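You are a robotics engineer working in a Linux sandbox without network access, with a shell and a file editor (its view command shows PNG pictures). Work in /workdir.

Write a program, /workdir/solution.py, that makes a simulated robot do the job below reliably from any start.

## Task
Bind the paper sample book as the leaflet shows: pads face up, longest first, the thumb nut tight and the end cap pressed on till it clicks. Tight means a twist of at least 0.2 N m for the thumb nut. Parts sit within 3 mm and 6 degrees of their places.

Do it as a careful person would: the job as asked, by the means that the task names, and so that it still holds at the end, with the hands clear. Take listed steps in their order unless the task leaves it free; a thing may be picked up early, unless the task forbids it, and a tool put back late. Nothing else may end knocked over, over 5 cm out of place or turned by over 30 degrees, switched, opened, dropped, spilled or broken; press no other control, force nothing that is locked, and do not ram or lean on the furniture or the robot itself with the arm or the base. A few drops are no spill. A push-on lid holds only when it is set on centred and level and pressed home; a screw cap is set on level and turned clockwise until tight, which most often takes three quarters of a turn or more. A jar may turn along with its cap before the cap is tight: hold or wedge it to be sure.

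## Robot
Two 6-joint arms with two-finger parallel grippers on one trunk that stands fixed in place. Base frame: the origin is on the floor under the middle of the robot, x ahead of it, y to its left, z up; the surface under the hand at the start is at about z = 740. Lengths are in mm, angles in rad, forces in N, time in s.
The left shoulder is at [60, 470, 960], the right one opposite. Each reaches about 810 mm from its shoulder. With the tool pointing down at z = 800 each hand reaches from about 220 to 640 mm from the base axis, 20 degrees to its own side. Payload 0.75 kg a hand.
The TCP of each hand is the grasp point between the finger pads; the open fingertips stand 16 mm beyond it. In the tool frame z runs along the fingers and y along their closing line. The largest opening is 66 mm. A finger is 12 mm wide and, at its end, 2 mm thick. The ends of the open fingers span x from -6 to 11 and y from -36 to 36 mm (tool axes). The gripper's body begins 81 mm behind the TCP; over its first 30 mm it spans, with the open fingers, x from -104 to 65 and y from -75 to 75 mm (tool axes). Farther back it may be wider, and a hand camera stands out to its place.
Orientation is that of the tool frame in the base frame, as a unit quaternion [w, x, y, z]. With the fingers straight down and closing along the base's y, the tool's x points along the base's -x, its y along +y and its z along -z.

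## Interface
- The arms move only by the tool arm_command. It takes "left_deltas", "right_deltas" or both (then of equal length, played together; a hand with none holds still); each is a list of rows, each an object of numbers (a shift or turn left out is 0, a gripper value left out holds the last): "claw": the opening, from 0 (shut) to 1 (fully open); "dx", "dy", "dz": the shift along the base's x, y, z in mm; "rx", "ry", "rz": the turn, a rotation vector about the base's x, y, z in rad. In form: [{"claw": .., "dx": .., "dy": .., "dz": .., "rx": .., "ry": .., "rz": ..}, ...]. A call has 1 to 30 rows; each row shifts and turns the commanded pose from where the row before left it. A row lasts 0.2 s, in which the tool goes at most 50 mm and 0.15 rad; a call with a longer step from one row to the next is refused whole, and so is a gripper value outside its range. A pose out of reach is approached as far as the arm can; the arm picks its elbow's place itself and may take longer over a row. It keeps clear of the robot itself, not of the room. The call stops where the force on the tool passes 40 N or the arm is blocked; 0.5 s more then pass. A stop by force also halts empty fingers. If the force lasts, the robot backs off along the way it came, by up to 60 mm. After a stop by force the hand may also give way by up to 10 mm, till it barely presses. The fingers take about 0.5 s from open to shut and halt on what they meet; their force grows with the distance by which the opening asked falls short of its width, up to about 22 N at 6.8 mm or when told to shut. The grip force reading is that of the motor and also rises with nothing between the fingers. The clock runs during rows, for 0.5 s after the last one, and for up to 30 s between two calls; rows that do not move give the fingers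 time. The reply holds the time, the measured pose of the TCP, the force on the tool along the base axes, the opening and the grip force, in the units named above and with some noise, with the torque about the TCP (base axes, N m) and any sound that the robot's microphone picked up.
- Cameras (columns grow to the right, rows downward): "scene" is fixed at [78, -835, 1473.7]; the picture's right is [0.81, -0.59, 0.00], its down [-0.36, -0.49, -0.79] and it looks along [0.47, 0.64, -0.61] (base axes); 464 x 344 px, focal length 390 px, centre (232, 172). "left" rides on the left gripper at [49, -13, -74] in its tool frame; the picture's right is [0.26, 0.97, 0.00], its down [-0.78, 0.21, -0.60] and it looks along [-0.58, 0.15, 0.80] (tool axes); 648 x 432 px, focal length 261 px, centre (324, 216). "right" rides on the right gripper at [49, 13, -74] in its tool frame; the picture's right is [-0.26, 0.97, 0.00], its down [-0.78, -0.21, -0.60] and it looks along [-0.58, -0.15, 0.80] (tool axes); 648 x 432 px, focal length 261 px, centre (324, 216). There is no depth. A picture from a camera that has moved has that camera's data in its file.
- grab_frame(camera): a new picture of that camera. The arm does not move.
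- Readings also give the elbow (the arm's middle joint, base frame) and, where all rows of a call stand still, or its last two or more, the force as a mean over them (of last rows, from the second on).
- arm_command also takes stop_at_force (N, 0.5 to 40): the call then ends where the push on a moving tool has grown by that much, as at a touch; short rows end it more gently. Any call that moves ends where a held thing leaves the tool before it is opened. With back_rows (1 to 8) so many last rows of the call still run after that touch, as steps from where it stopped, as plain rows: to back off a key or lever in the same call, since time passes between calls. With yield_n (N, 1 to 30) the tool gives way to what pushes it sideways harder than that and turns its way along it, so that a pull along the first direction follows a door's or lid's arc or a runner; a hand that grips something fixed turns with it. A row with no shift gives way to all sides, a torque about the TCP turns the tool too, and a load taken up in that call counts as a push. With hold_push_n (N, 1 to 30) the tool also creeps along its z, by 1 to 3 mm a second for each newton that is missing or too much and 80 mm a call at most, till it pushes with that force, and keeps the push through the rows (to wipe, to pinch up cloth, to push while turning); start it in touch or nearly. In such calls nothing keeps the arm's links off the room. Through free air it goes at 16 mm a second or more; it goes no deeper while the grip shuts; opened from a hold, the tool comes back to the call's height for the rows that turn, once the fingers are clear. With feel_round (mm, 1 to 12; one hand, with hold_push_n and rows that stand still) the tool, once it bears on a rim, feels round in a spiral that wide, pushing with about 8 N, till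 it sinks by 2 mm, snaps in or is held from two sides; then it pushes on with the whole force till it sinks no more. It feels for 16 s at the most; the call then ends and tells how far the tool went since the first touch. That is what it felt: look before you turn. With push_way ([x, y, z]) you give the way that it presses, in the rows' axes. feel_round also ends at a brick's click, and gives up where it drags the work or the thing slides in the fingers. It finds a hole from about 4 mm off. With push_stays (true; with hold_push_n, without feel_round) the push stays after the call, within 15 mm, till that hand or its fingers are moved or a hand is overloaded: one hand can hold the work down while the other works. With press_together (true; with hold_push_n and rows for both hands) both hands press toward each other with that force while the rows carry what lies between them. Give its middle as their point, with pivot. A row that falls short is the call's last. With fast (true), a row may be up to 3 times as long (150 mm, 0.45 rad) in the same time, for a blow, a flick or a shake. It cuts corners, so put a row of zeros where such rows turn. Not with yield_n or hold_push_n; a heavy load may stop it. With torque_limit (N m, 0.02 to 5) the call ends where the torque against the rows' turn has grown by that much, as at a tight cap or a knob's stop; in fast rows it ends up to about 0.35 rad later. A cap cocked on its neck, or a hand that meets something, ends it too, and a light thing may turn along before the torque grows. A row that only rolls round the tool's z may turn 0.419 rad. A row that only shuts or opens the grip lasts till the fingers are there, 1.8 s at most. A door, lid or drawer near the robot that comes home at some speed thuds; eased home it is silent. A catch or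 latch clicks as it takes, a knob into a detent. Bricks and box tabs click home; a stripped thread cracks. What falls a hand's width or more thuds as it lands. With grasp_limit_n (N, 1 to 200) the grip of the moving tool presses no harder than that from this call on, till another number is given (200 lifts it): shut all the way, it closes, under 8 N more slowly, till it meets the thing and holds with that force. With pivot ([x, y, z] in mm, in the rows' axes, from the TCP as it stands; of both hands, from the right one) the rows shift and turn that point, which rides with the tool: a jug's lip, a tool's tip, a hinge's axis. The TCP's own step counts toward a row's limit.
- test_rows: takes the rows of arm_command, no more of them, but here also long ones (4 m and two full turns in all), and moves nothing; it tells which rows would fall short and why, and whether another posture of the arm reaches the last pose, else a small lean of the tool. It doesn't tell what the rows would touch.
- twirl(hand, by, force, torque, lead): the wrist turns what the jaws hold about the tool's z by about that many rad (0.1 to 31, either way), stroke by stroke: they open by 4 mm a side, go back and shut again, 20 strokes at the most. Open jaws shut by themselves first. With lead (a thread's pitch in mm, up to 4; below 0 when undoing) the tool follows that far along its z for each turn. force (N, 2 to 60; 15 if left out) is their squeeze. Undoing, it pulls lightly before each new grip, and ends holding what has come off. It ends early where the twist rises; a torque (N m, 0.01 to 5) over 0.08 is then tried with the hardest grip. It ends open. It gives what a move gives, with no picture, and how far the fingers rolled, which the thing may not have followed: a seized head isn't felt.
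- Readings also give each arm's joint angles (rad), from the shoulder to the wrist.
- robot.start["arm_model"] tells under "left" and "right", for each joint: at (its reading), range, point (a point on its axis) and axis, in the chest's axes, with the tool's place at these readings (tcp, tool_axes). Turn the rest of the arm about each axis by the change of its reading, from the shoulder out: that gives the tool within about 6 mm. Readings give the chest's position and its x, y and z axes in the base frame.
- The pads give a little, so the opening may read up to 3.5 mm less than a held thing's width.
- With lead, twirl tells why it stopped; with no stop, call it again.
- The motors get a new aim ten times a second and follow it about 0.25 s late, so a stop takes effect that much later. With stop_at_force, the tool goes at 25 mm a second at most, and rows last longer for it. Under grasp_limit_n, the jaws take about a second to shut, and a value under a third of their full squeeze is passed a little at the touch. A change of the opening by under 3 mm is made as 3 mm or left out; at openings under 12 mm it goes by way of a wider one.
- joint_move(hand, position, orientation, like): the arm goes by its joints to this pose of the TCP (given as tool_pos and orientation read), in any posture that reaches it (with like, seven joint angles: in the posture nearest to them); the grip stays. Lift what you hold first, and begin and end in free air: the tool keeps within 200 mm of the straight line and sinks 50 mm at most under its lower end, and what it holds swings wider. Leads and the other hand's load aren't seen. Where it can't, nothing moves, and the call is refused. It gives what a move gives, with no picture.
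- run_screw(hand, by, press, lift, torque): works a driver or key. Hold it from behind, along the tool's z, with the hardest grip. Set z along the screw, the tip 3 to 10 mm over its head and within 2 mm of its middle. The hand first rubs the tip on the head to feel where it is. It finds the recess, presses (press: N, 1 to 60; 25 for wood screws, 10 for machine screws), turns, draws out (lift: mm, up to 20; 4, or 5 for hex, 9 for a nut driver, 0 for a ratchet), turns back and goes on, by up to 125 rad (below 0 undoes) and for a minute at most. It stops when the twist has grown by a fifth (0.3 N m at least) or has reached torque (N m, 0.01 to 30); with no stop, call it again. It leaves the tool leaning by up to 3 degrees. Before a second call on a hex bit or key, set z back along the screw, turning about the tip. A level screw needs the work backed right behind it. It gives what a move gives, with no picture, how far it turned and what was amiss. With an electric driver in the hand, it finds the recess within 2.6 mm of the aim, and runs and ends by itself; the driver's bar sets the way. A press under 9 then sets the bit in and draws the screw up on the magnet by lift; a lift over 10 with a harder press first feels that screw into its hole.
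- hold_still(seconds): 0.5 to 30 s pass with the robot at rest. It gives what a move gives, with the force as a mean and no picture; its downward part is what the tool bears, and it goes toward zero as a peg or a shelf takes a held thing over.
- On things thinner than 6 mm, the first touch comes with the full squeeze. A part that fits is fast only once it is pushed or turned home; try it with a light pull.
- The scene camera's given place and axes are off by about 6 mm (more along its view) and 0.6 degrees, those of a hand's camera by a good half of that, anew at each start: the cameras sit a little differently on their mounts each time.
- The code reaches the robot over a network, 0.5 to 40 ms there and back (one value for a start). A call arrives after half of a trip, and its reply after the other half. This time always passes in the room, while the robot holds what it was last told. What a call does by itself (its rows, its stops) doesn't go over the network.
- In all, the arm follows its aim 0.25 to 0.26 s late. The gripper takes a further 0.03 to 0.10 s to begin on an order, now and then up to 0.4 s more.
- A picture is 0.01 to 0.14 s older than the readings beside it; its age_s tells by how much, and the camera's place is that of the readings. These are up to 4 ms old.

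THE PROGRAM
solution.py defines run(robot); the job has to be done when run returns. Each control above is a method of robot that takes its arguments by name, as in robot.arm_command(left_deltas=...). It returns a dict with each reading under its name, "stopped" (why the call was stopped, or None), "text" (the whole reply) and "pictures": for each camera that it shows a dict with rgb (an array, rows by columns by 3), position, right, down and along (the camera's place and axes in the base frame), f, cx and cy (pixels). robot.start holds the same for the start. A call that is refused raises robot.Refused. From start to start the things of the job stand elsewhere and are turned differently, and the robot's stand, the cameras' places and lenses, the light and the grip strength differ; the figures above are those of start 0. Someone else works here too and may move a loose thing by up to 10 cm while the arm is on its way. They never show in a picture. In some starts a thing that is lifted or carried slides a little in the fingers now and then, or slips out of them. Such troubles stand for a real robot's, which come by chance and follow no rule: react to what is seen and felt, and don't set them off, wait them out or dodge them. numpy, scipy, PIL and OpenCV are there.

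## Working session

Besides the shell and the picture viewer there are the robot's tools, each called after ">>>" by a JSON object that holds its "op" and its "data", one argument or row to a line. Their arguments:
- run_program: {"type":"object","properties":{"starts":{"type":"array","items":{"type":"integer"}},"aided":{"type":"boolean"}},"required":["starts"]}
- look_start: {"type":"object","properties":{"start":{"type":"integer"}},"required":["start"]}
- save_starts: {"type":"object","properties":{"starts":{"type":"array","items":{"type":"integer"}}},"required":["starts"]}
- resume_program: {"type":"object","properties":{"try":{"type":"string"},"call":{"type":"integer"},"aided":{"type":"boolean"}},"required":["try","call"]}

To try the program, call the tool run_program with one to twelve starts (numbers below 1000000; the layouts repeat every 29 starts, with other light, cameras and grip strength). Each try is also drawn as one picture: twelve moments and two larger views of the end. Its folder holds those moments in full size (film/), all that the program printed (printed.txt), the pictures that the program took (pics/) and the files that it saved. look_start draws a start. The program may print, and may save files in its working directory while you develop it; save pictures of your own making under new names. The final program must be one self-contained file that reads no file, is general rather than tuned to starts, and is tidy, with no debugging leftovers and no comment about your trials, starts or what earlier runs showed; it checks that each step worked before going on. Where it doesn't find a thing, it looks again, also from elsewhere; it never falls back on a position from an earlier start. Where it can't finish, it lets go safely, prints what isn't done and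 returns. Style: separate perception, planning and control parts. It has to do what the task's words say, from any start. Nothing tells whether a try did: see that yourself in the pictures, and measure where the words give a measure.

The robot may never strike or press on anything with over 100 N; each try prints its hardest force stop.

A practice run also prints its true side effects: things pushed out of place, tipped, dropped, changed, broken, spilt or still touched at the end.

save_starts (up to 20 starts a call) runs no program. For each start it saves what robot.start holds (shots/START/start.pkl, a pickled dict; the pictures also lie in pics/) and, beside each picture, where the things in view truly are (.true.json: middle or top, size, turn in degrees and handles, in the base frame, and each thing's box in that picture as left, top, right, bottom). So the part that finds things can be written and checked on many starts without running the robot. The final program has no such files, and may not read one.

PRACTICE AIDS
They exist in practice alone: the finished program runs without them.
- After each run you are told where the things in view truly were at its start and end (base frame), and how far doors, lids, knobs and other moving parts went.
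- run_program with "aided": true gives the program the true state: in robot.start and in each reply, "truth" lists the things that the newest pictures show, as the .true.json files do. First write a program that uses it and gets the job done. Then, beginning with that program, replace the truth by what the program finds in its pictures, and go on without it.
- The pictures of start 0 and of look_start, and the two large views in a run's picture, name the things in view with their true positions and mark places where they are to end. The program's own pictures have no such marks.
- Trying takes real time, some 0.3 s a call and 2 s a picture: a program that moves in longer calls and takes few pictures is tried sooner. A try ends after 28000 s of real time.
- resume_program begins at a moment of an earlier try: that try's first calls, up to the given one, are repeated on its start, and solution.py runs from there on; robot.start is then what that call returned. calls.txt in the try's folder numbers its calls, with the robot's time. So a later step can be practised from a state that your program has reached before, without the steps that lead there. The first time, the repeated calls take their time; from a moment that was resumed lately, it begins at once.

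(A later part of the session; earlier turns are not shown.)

View /workdir/v/c.png

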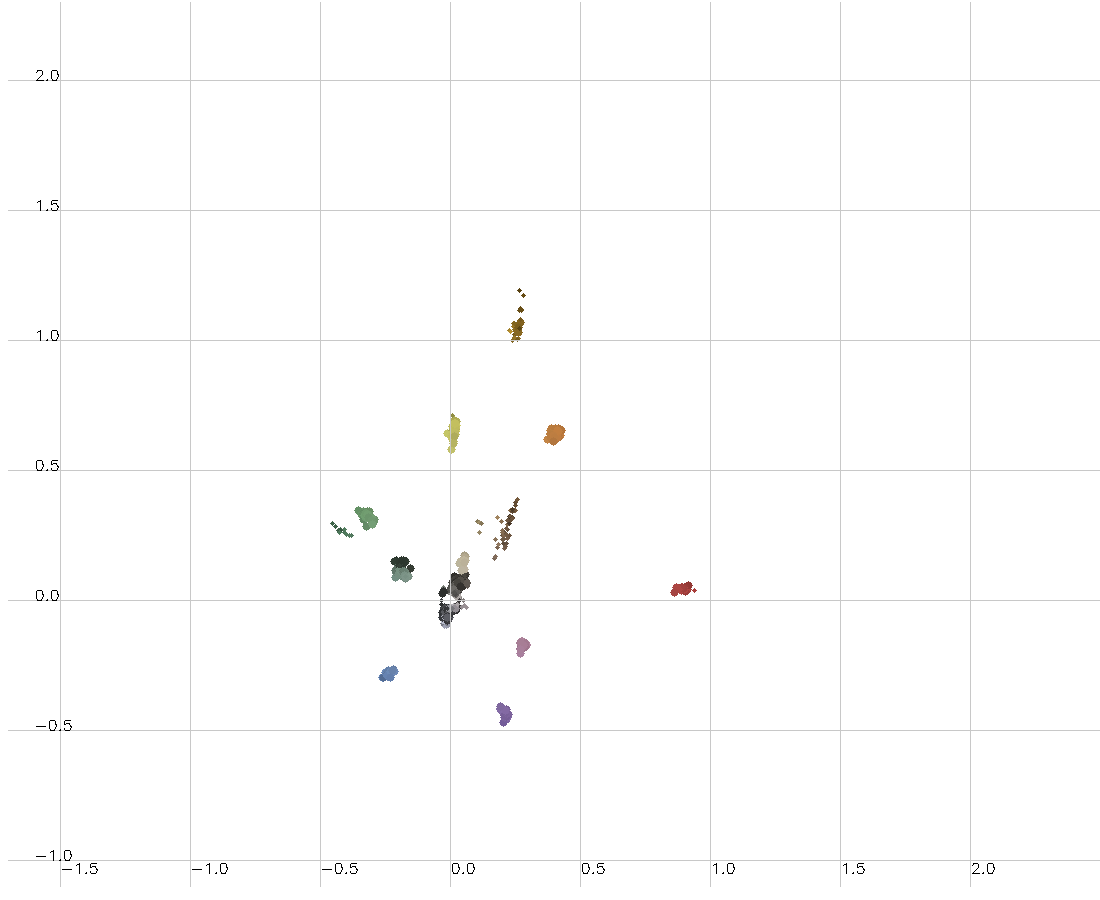

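```bash
cd /workdir && ls && ls dev src runs && cat src/p10_geometry.py
```

```text
dev
pics
runs
shots
solution.py
src
start0
v
dev:
a1.py
a10.py
a11.py
a12.py
a2.py
a3.py
a4.py
a5.py
a6.py
a7.py
a8.py
a9.py
ba.py
c1.py
cal_006_start0.pkl
cal_006_start5.pkl
e1.py
e2.py
e3.py
e4.py
e5.py
f1.py
f2.py
finger.pkl
kin0.py
mont.py
o0.txt
o5.txt
reach.py
rec.py
truths.py
vis0.py
xlib.py

runs:
002_start1
004_start0
005_start0
006_start0
006_start5
007_start0
007_start5
007_start7
007_start9
008_start0
008_start11
008_start12
008_start5
008_start7
008_start9
009_start5

src:
p10_geometry.py
import cv2
import numpy as np
from scipy.spatial.transform import Rotation

# =============================================================================
# Geometry.  Lengths in mm, angles in rad, poses as 4 x 4 matrices.
# =============================================================================

UP = np.array([0.0, 0.0, 1.0])


def rotation(vector):
    return cv2.Rodrigues(np.asarray(vector, float))[0]


def pose(turn=None, place=(0.0, 0.0, 0.0)):
    T = np.eye(4)
    if turn is not None:
        T[:3, :3] = turn
    T[:3, 3] = place
    return T


def shift(x=0.0, y=0.0, z=0.0):
    return pose(None, (x, y, z))


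def spin(axis, angle):
    """Turn(s) about coordinate axis 0, 1 or 2; angle may be an array."""
    angle = np.asarray(angle, float)
    T = np.zeros(angle.shape + (4, 4))
    i, j = (axis + 1) % 3, (axis + 2) % 3
    T[..., axis, axis] = T[..., 3, 3] = 1.0
    T[..., i, i] = T[..., j, j] = np.cos(angle)
    T[..., j, i] = np.sin(angle)
    T[..., i, j] = -T[..., j, i]
    return T


def level(x, y, z, yaw):
    return shift(x, y, z) @ spin(2, yaw)


def inverse(T):
    out = np.zeros_like(T)
    R = np.swapaxes(T[..., :3, :3], -1, -2)
    out[..., :3, :3] = R
    out[..., :3, 3] = -(R @ T[..., :3, 3:])[..., 0]
    out[..., 3, 3] = 1.0
    return out


def carry(T, points):
    return points @ T[:3, :3].T + T[:3, 3]


def heading(T):
    return np.arctan2(T[..., 1, 0], T[..., 0, 0])


def slope(T):
    """Angle between a pose's z axis and the vertical."""
    return float(np.arccos(np.clip(T[2, 2], -1.0, 1.0)))


def wrap(angle):
    return (angle + np.pi) % (2 * np.pi) - np.pi


def unit(v):
    return v / np.maximum(np.linalg.norm(v, axis=-1, keepdims=True), 1e-9)


def difference(A, B):
    """Shift and rotation vector, in the base's axes, that take pose B to pose A."""
    turn = Rotation.from_matrix(A[:3, :3] @ B[:3, :3].T).as_rotvec()
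    return np.r_[A[:3, 3] - B[:3, 3], turn]


def nudged(T, step):
    """Inverse of difference: pose T shifted and turned in the base's axes."""
    return pose(rotation(step[3:]) @ T[:3, :3], T[:3, 3] + step[:3])


def blend(A, B, share):
    return nudged(A, difference(B, A) * share)


def skew(v):
    return np.array([[0.0, -v[2], v[1]], [v[2], 0.0, -v[0]], [-v[1], v[0], 0.0]])


class Chain:
    """Kinematics of one arm: waist, shoulder, elbow and a roll-pitch-roll wrist.

    Joint angles are those of the right arm; the left arm's readings are mirrored into them.
    """

    JOINTS = [0, 1, 3, 4, 5, 6]

    def __init__(self, model, chest):
        points = np.array(model["point"])[self.JOINTS] + [0.0, 0.0, chest[2]]
        mirror = np.sign(model["axis"][0][2])
        self.signs = np.array([mirror, 1, 1, mirror, 1, mirror])
        self.limits = np.array(model["range"])[self.JOINTS]
        self.shoulder = points[1]
        upper = points[2] - points[1]
        self.upper = np.linalg.norm(upper)
        self.fore = np.linalg.norm(points[4] - points[2])
        self.hand = np.linalg.norm(np.array(model["tcp"]) + [0.0, 0.0, chest[2]] - points[4])
        at = self.angles(model["at"])
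        outward = upper[0] * np.cos(at[0]) + upper[1] * np.sin(at[0])
        self.crook = np.arctan2(outward, upper[2]) - at[1]

    def angles(self, reading):
        return np.array(reading)[self.JOINTS] * self.signs

    def frames(self, q, base=None, longer=(0.0, 0.0)):
        """Frames of the six joints and of the tool."""
        T = shift(*self.shoulder) if base is None else base
        upper = self.upper + longer[0]
        links = (None, None, shift(upper * np.sin(self.crook), 0, upper * np.cos(self.crook)),
                 shift(z=self.fore + longer[1]), None, None)
        out = []
        for link, axis, angle in zip(links, (2, 1, 1, 2, 1, 2), np.moveaxis(q, -1, 0)):
            T = (T if link is None else T @ link) @ spin(axis, angle)
            out.append(T)
        return out + [T @ shift(z=self.hand)]

    def tool(self, q):
        return self.frames(q)[-1]

    @staticmethod
    def jacobian(frames, point):
        axes = np.array([F[:3, k] for F, k in zip(frames, (2, 1, 1, 2, 1, 2))])
        arms = point - np.array([F[:3, 3] for F in frames[:6]])
        return np.vstack([np.cross(axes, arms).T, axes.T])

    def solve(self, T):
        """Elbow-up joint angles for tool pose(s) T, and how much reach (mm) is left over."""
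        wrist = T[..., :3, 3] - self.hand * T[..., :3, 2] - self.shoulder
        a, b = self.upper, self.fore
        span = np.linalg.norm(wrist, axis=-1)
        d = np.clip(span, 50.0, a + b - 0.01)
        bend = np.arccos((d * d - a * a - b * b) / (2 * a * b))
        lift = np.arctan2(b * np.sin(bend), a + b * np.cos(bend))
        waist = np.arctan2(wrist[..., 1], wrist[..., 0])
        shoulder = np.arctan2(np.hypot(wrist[..., 0], wrist[..., 1]), wrist[..., 2]) - lift - self.crook
        elbow = bend + self.crook
        W = inverse(spin(2, waist) @ spin(1, shoulder + elbow)) @ T
        q = np.stack([waist, shoulder, elbow, np.arctan2(W[..., 1, 2], W[..., 0, 2]),
                      np.arccos(np.clip(W[..., 2, 2], -1, 1)), np.arctan2(W[..., 2, 1], -W[..., 2, 0])], axis=-1)
        return q, a + b - span
```

```bash
cd /workdir && cat dev/rec.py dev/e4.py dev/vis0.py dev/truths.py dev/mont.py
```

```text
import pickle as _pickle, time as _time
class Recorder:
    """Development only: logs every call."""
    def __init__(s,robot):
        s._r=robot; s.start=robot.start; s.Refused=robot.Refused; s.log=[('start',{},robot.start,0.)]
    def __getattr__(s,name):
        f=getattr(s._r,name)
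        def call(**kw):
            r=f(**kw); s.log.append((name,kw,r,_time.process_time())); return r
        return call
    def save(s): _pickle.dump(s.log,open('log.pkl','wb'))
def qT(r,h):
    q=r[h+'_orientation'];return pose(Rotation.from_quat([q[1],q[2],q[3],q[0]]).as_matrix(),r[h+'_tool_pos'])
DOWN=pose(np.diag([-1.,1,-1]))
class A:
    def __init__(s,R,h):
        s.R=R;s.h=h;s.C=Chain(R.start['arm_model'][h],R.start['chest position']);s.read(R.start)
        s.x=np.array([[0,-8,-4,0,0,0],[2.5,19,7,3,4,3]]).T/1000
        s.P=np.array([np.diag([a*a,b*b]) for a,b in zip([3,8,8,5,8,8],[1,4,3,2,2,2])])*1e-6
        s.data=[]
    def read(s,r):
        q=s.C.angles(r[s.h+'_joint angles']);F=s.C.frames(q);Jm=s.C.jacobian(F,F[-1][:3,3])
        w=np.array([1/.15]*3+[1/.0007]*3);A=np.vstack([Jm*w[:,None],np.eye(6)/.0006])
        s.q=q+np.linalg.lstsq(A,np.r_[difference(qT(r,s.h),F[-1])*w,np.zeros(6)],rcond=None)[0]
    def jm(s,T):
        x,y,z,w=Rotation.from_matrix(T[:3,:3]).as_quat()
        r=s.R.joint_move(hand=s.h,position=T[:3,3].tolist(),orientation=[w,x,y,z]);s.cmd=T;s.read(r)
    def follow(s,path,still=1,tag=''):
        q0=s.q;prev=s.q;cm=[]
        for i,q in enumerate(path):
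            way=np.where(abs(q-prev)>1e-4,np.sign(q-prev),0)
            if i==0: cm.append(prev+s.x[:,0]+.8*way*s.x[:,1])
            cm.append(q+s.x[:,0]+way*s.x[:,1]);prev=q
        rows=[]
        for c in cm:
            T=s.C.tool(c);d=difference(T,s.cmd);n=int(max(np.linalg.norm(d[:3])/49,np.linalg.norm(d[3:])/.148))+1
            rows+=[dict(zip(('dx','dy','dz','rx','ry','rz'),map(float,d/n)))]*n;s.cmd=T
        rows+=[{'dx':0}]*still
        for i in range(0,len(rows),30): r=s.R.arm_command(**{s.h+'_deltas':rows[i:i+30]})
        s.read(r)
        e=cm[-1]-s.q;far=np.abs(s.q-q0).sum()
        for j in range(6):
            s.P[j]+=np.diag([(.0005+.012*far)**2,(.0002+.004*far*(j in(1,2)))**2]);s.P[j]=s.P[j]
            if way[j]:
                Hh=np.array([1,way[j]]);K=s.P[j]@Hh/(Hh@s.P[j]@Hh+.0005**2);s.x[j]+=K*(e[j]-Hh@s.x[j]);s.P[j]-=np.outer(K,Hh@s.P[j])
        d=difference(s.C.tool(s.q),s.C.tool(path[-1]))
        s.data.append(dict(tag=tag,q0=q0,q=s.q,goal=path[-1],cmd=cm[-1],way=way,x=s.x.copy(),d=d,t=r['time_s'],stopped=r['stopped'],still=still,F=r[s.h+'_force'],Tq=r[s.h+'_ft_torque']))
        return d
    def line(s,T,step=15,still=1,tag=''):
        T0=s.C.tool(s.q);n=int(np.linalg.norm(T[:3,3]-T0[:3,3])/step)+1
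        return s.follow([s.C.solve(blend(T0,T,(i+1)/n))[0] for i in range(n)],still,tag)
    def goq(s,q):
        n=int(max(np.abs(q-s.q)[:3].sum()/.08,np.abs(q-s.q).sum()/.16))+1
        return s.follow([s.q+(q-s.q)*(i+1)/n for i in range(n)],1,'transit')
def run(robot):
    R=Recorder(robot);rng=np.random.default_rng(int(abs(robot.start['right_tool_pos'][1])*10))
    arms={h:A(R,h) for h in('left','right')}
    for h,sg in(('left',1),('right',-1)): arms[h].jm(shift(380,sg*400,1000)@DOWN)
    for h,sg in(('left',-1),('right',1)):
        a=arms[h];k=0
        while k<3:
            rad=rng.uniform(380,592);lean=rng.choice([.26,.26,.7,0]);dirn=rng.uniform(-3.1,3.1)
            T=spin(2,dirn)@spin(1,-lean)@DOWN;w=sg*rng.uniform(-.3,.3)
            T[:3,3]=a.C.shoulder+[rad*np.cos(w),rad*np.sin(w),0]+200*T[:3,2];T[2,3]=900
            q,m=a.C.solve(T)
            if m<6 or q[4]<.3 or abs(q[3])>1.5 or abs(q[5])>2.8 or T[0,3]>680: continue
            k+=1;a.goq(q)
            T=shift(z=-20)@T;a.line(T,10,1,'down20')
            for rep in range(2):
                T=shift(*rng.normal(0,2 if rep==0 else .7,2),-2)@T;a.line(T,10,rep+1,'corr')
                a.line(T,10,1,'again')
            T=shift(z=-8)@T;a.line(T,4,1,'down8')
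            T=shift(z=-50)@T;a.line(T,10,1,'down50')
            T=shift(z=40)@T;a.line(T,15,1,'up40')
        a.goq(a.C.solve(shift(380,-sg*400,1000)@DOWN)[0])
    _pickle.dump({h:a.data for h,a in arms.items()},open('data.pkl','wb'));R.save()
import numpy as np, cv2
from scipy.spatial.transform import Rotation as Rot
def T_(R=np.eye(3),p=(0,0,0)):
    T=np.eye(4);T[:3,:3]=R;T[:3,3]=p;return T
def inv(T): return T_(T[:3,:3].T,-T[:3,:3].T@T[:3,3])
def rv(v): return cv2.Rodrigues(np.array(v,float))[0]
def logR(R): return Rot.from_matrix(R).as_rotvec()
def app(T,P): return P@T[:3,:3].T+T[:3,3]
def planar(x,y,z,yaw): return T_(rv([0,0,yaw]),[x,y,z])
def camT(p): return T_(Rot.from_matrix(np.c_[p['right'],p['down'],p['along']]).as_matrix(),p['position'])
class Pic:
    def __init__(s,p):
        s.rgb=p['rgb']; s.f=p['f']; s.c=np.array([p['cx']-.5,p['cy']-.5]); s.T=camT(p)
        s.img=cv2.GaussianBlur(p['rgb'].astype(np.float32),(0,0),0.6)
        s.mask=np.zeros(s.rgb.shape[:2],np.uint8)
    def proj(s,P): return s.f*P[...,:2]/np.maximum(P[...,2:],1)+s.c
    def sample(s,uv,img=None):
        uv=uv.astype(np.float32)
        return cv2.remap(s.img if img is None else img,uv[...,0],uv[...,1],cv2.INTER_LINEAR,borderMode=cv2.BORDER_REPLICATE)
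def box_feats(L,W,H,eye,pic_f,holes=(),hd=7,step=3.):
    # top face at z=0; returns P,T,outward,kind, id
    P=[];Tn=[];O=[];K=[];I=[]
    for k,(n,half,ln) in enumerate((((1,0,0),L/2,W),((-1,0,0),L/2,W),((0,1,0),W/2,L),((0,-1,0),W/2,L))):
        n=np.array(n,float);t=np.cross([0,0,1],n)
        m=max(6,int(ln/step));u=(np.arange(m)+.5)/m*(ln-4)-(ln-4)/2
        top=n*half+u[:,None]*t
        side=(eye@n-half)
        d=np.linalg.norm(top-eye,axis=1)
        wpx=H*side/d*pic_f/d
        if side>0:
            P.append(top-[0,0,H]);Tn.append(np.tile(t,(m,1)));O.append(np.tile([0,0,-1.],(m,1)));K.append(np.full(m,1));I.append(np.full(m,k))
            ok=wpx>3.5
            P.append(top[ok]);Tn.append(np.tile(t,(ok.sum(),1)));O.append(np.tile(n,(ok.sum(),1)));K.append(np.full(ok.sum(),2));I.append(np.full(ok.sum(),k))
        else:
            P.append(top);Tn.append(np.tile(t,(m,1)));O.append(np.tile(n,(m,1)));K.append(np.full(m,0));I.append(np.full(m,k))
    for j,x in enumerate(holes):
        a=np.arange(20)*np.pi/10; r=np.c_[np.cos(a),np.sin(a),0*a]
        P.append(r*hd/2+[x,0,0]);Tn.append(np.cross([0,0,1],r));O.append(-r);K.append(np.full(20,3));I.append(np.full(20,4+j))
    return [np.concatenate(a) for a in(P,Tn,O,K,I)]
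def measure(pic,T,F,rng):
    P,Tn,O,K,I=F
    Pc=app(T,P);u=pic.proj(Pc);t=pic.proj(app(T,P+.2*Tn))-u;t/=np.linalg.norm(t,axis=1)[:,None]
    n=np.c_[t[:,1],-t[:,0]];n*=np.sign(((pic.proj(app(T,P+.2*O))-u)*n).sum(1))[:,None]
    s=np.arange(-rng-1.5,rng+1.51,.5)
    g=u[:,None]+s[None,:,None]*n[:,None]
    w=np.where(K==3,.5,1.5)[:,None,None]
    prof=sum(pic.sample(g+k*w*t[:,None]) for k in(-1,0,1))/3
    d=prof[:,2:]-prof[:,:-2]; s=s[1:-1]
    mag=np.linalg.norm(d,axis=2)
    dark=-d.sum(2)/3**.5
    mag=np.where((K>=2)[:,None],np.maximum(dark,0),mag)
    pk=(mag[:,1:-1]>=mag[:,:-2])&(mag[:,1:-1]>mag[:,2:])
    sc=np.where(pk,np.minimum(mag[:,1:-1],25)*np.exp(-.5*(s[1:-1]/rng)**2),0)
    j=sc.argmax(1)+1;i=np.arange(len(j))
    a,b,c=mag[i,j-1],mag[i,j],mag[i,j+1]
    off=s[j]+.5*.5*(a-c)/np.minimum(a-2*b+c,-1e-6)
    H,W=pic.mask.shape
    ok=(sc.max(1)>3)&(u[:,0]>4)&(u[:,0]<W-5)&(u[:,1]>4)&(u[:,1]<H-5)&(Pc[:,2]>10)
    ok&=pic.sample(u[:,None],pic.mask)[:,0]==0
    return u,n,off,ok,b
def jac(pic,T,P,n):
    Pc=app(T,P);z=Pc[:,2]
    g=np.c_[n[:,0],n[:,1],-(n*Pc[:,:2]).sum(1)/z]*(pic.f/z)[:,None]@T[:3,:3]
    return np.c_[g,np.cross(P,g)]
def fit(pic,T,feats,rngs=(12,8,5,3,2,2),prior=None):
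    for rng in rngs:
        F=feats(inv(T)[:3,3]);u,n,off,ok,b=measure(pic,T,F,rng)
        tgt=((u*n).sum(1)+off)[ok];P=F[0][ok];nn=n[ok]
        for it in range(6):
            r=tgt-(pic.proj(app(T,P))*nn).sum(1)
            sc=max(.3,rng/4*.7**it); w=1/(1+(r/sc)**2)
            Jm=jac(pic,T,P,nn)
            A=Jm.T@(Jm*w[:,None])+np.diag([1e-3]*3+[30]*3)
            dx=np.linalg.solve(A,Jm.T@(w*r))
            T=T@T_(rv(dx[3:]),dx[:3])
    return T,dict(P=P,n=nn,tgt=tgt,r=r,w=w,K=F[3][ok],I=F[4][ok],A=A,u=u[ok],O=F[2][ok],N=len(ok))
def draw(pic,infos,out,scale=3):
    im=cv2.resize(pic.rgb,None,fx=scale,fy=scale,interpolation=cv2.INTER_CUBIC)[:,:,::-1].copy()
    for f in infos:
        for u,n,r,w in zip(f['u'],f['n'],f['r'],f['w']):
            cv2.circle(im,tuple(np.round((u+.5)*scale-.5).astype(int)),2,(0,255,0) if w>.4 else (0,0,255),-1)
    cv2.imwrite(out,im)
import json,pickle,glob
def truth(s):
    d={}
    rests=[]
    for c in ('scene','left','right'):
        for t in json.load(open(f'/workdir/shots/{s}/pics/000_{c}.true.json'))['things']:
            if t['name']=='slat rest':
                if not any(r['centre']==t['centre'] for r in rests): rests.append(t)
            else:
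                d.setdefault(t['name'],t).setdefault('cams',[]).append(c[0])
    return d,rests
if __name__=='__main__':
  for s in range(29):
    d,r=truth(s)
    st=pickle.load(open(f'/workdir/shots/{s}/start.pkl','rb'))
    print('== ',s,st['left_tool_pos'],st['right_tool_pos'],st['pictures']['scene']['position'],st['pictures']['scene']['f'],st['pictures']['left']['f'],st['pictures']['right']['f'])
    print('  '+'; '.join(f"{n.split()[0]}{int(t['size'][0])} {t['centre'][0]:.0f},{t['centre'][1]:.0f},{t['centre'][2]:.0f} {t['yaw']:.0f}"+('' if not t['tilt'] else f" T{t['tilt']}")+' '+''.join(t['cams']) for n,t in d.items()))
import sys
from PIL import Image
def mont(files,out,cols=2,scale=1.0):
    ims=[Image.open(f).convert('RGB') for f in files]
    ims=[i.resize((int(i.width*scale),int(i.height*scale)),Image.LANCZOS) for i in ims]
    w=max(i.width for i in ims);h=max(i.height for i in ims)
    rows=(len(ims)+cols-1)//cols
    M=Image.new('RGB',(w*cols,h*rows))
    for k,i in enumerate(ims): M.paste(i,((k%cols)*w,(k//cols)*h))
    M.save(out)
if __name__=='__main__':
    mont(sys.argv[4:],sys.argv[1],int(sys.argv[2]),float(sys.argv[3]))
```

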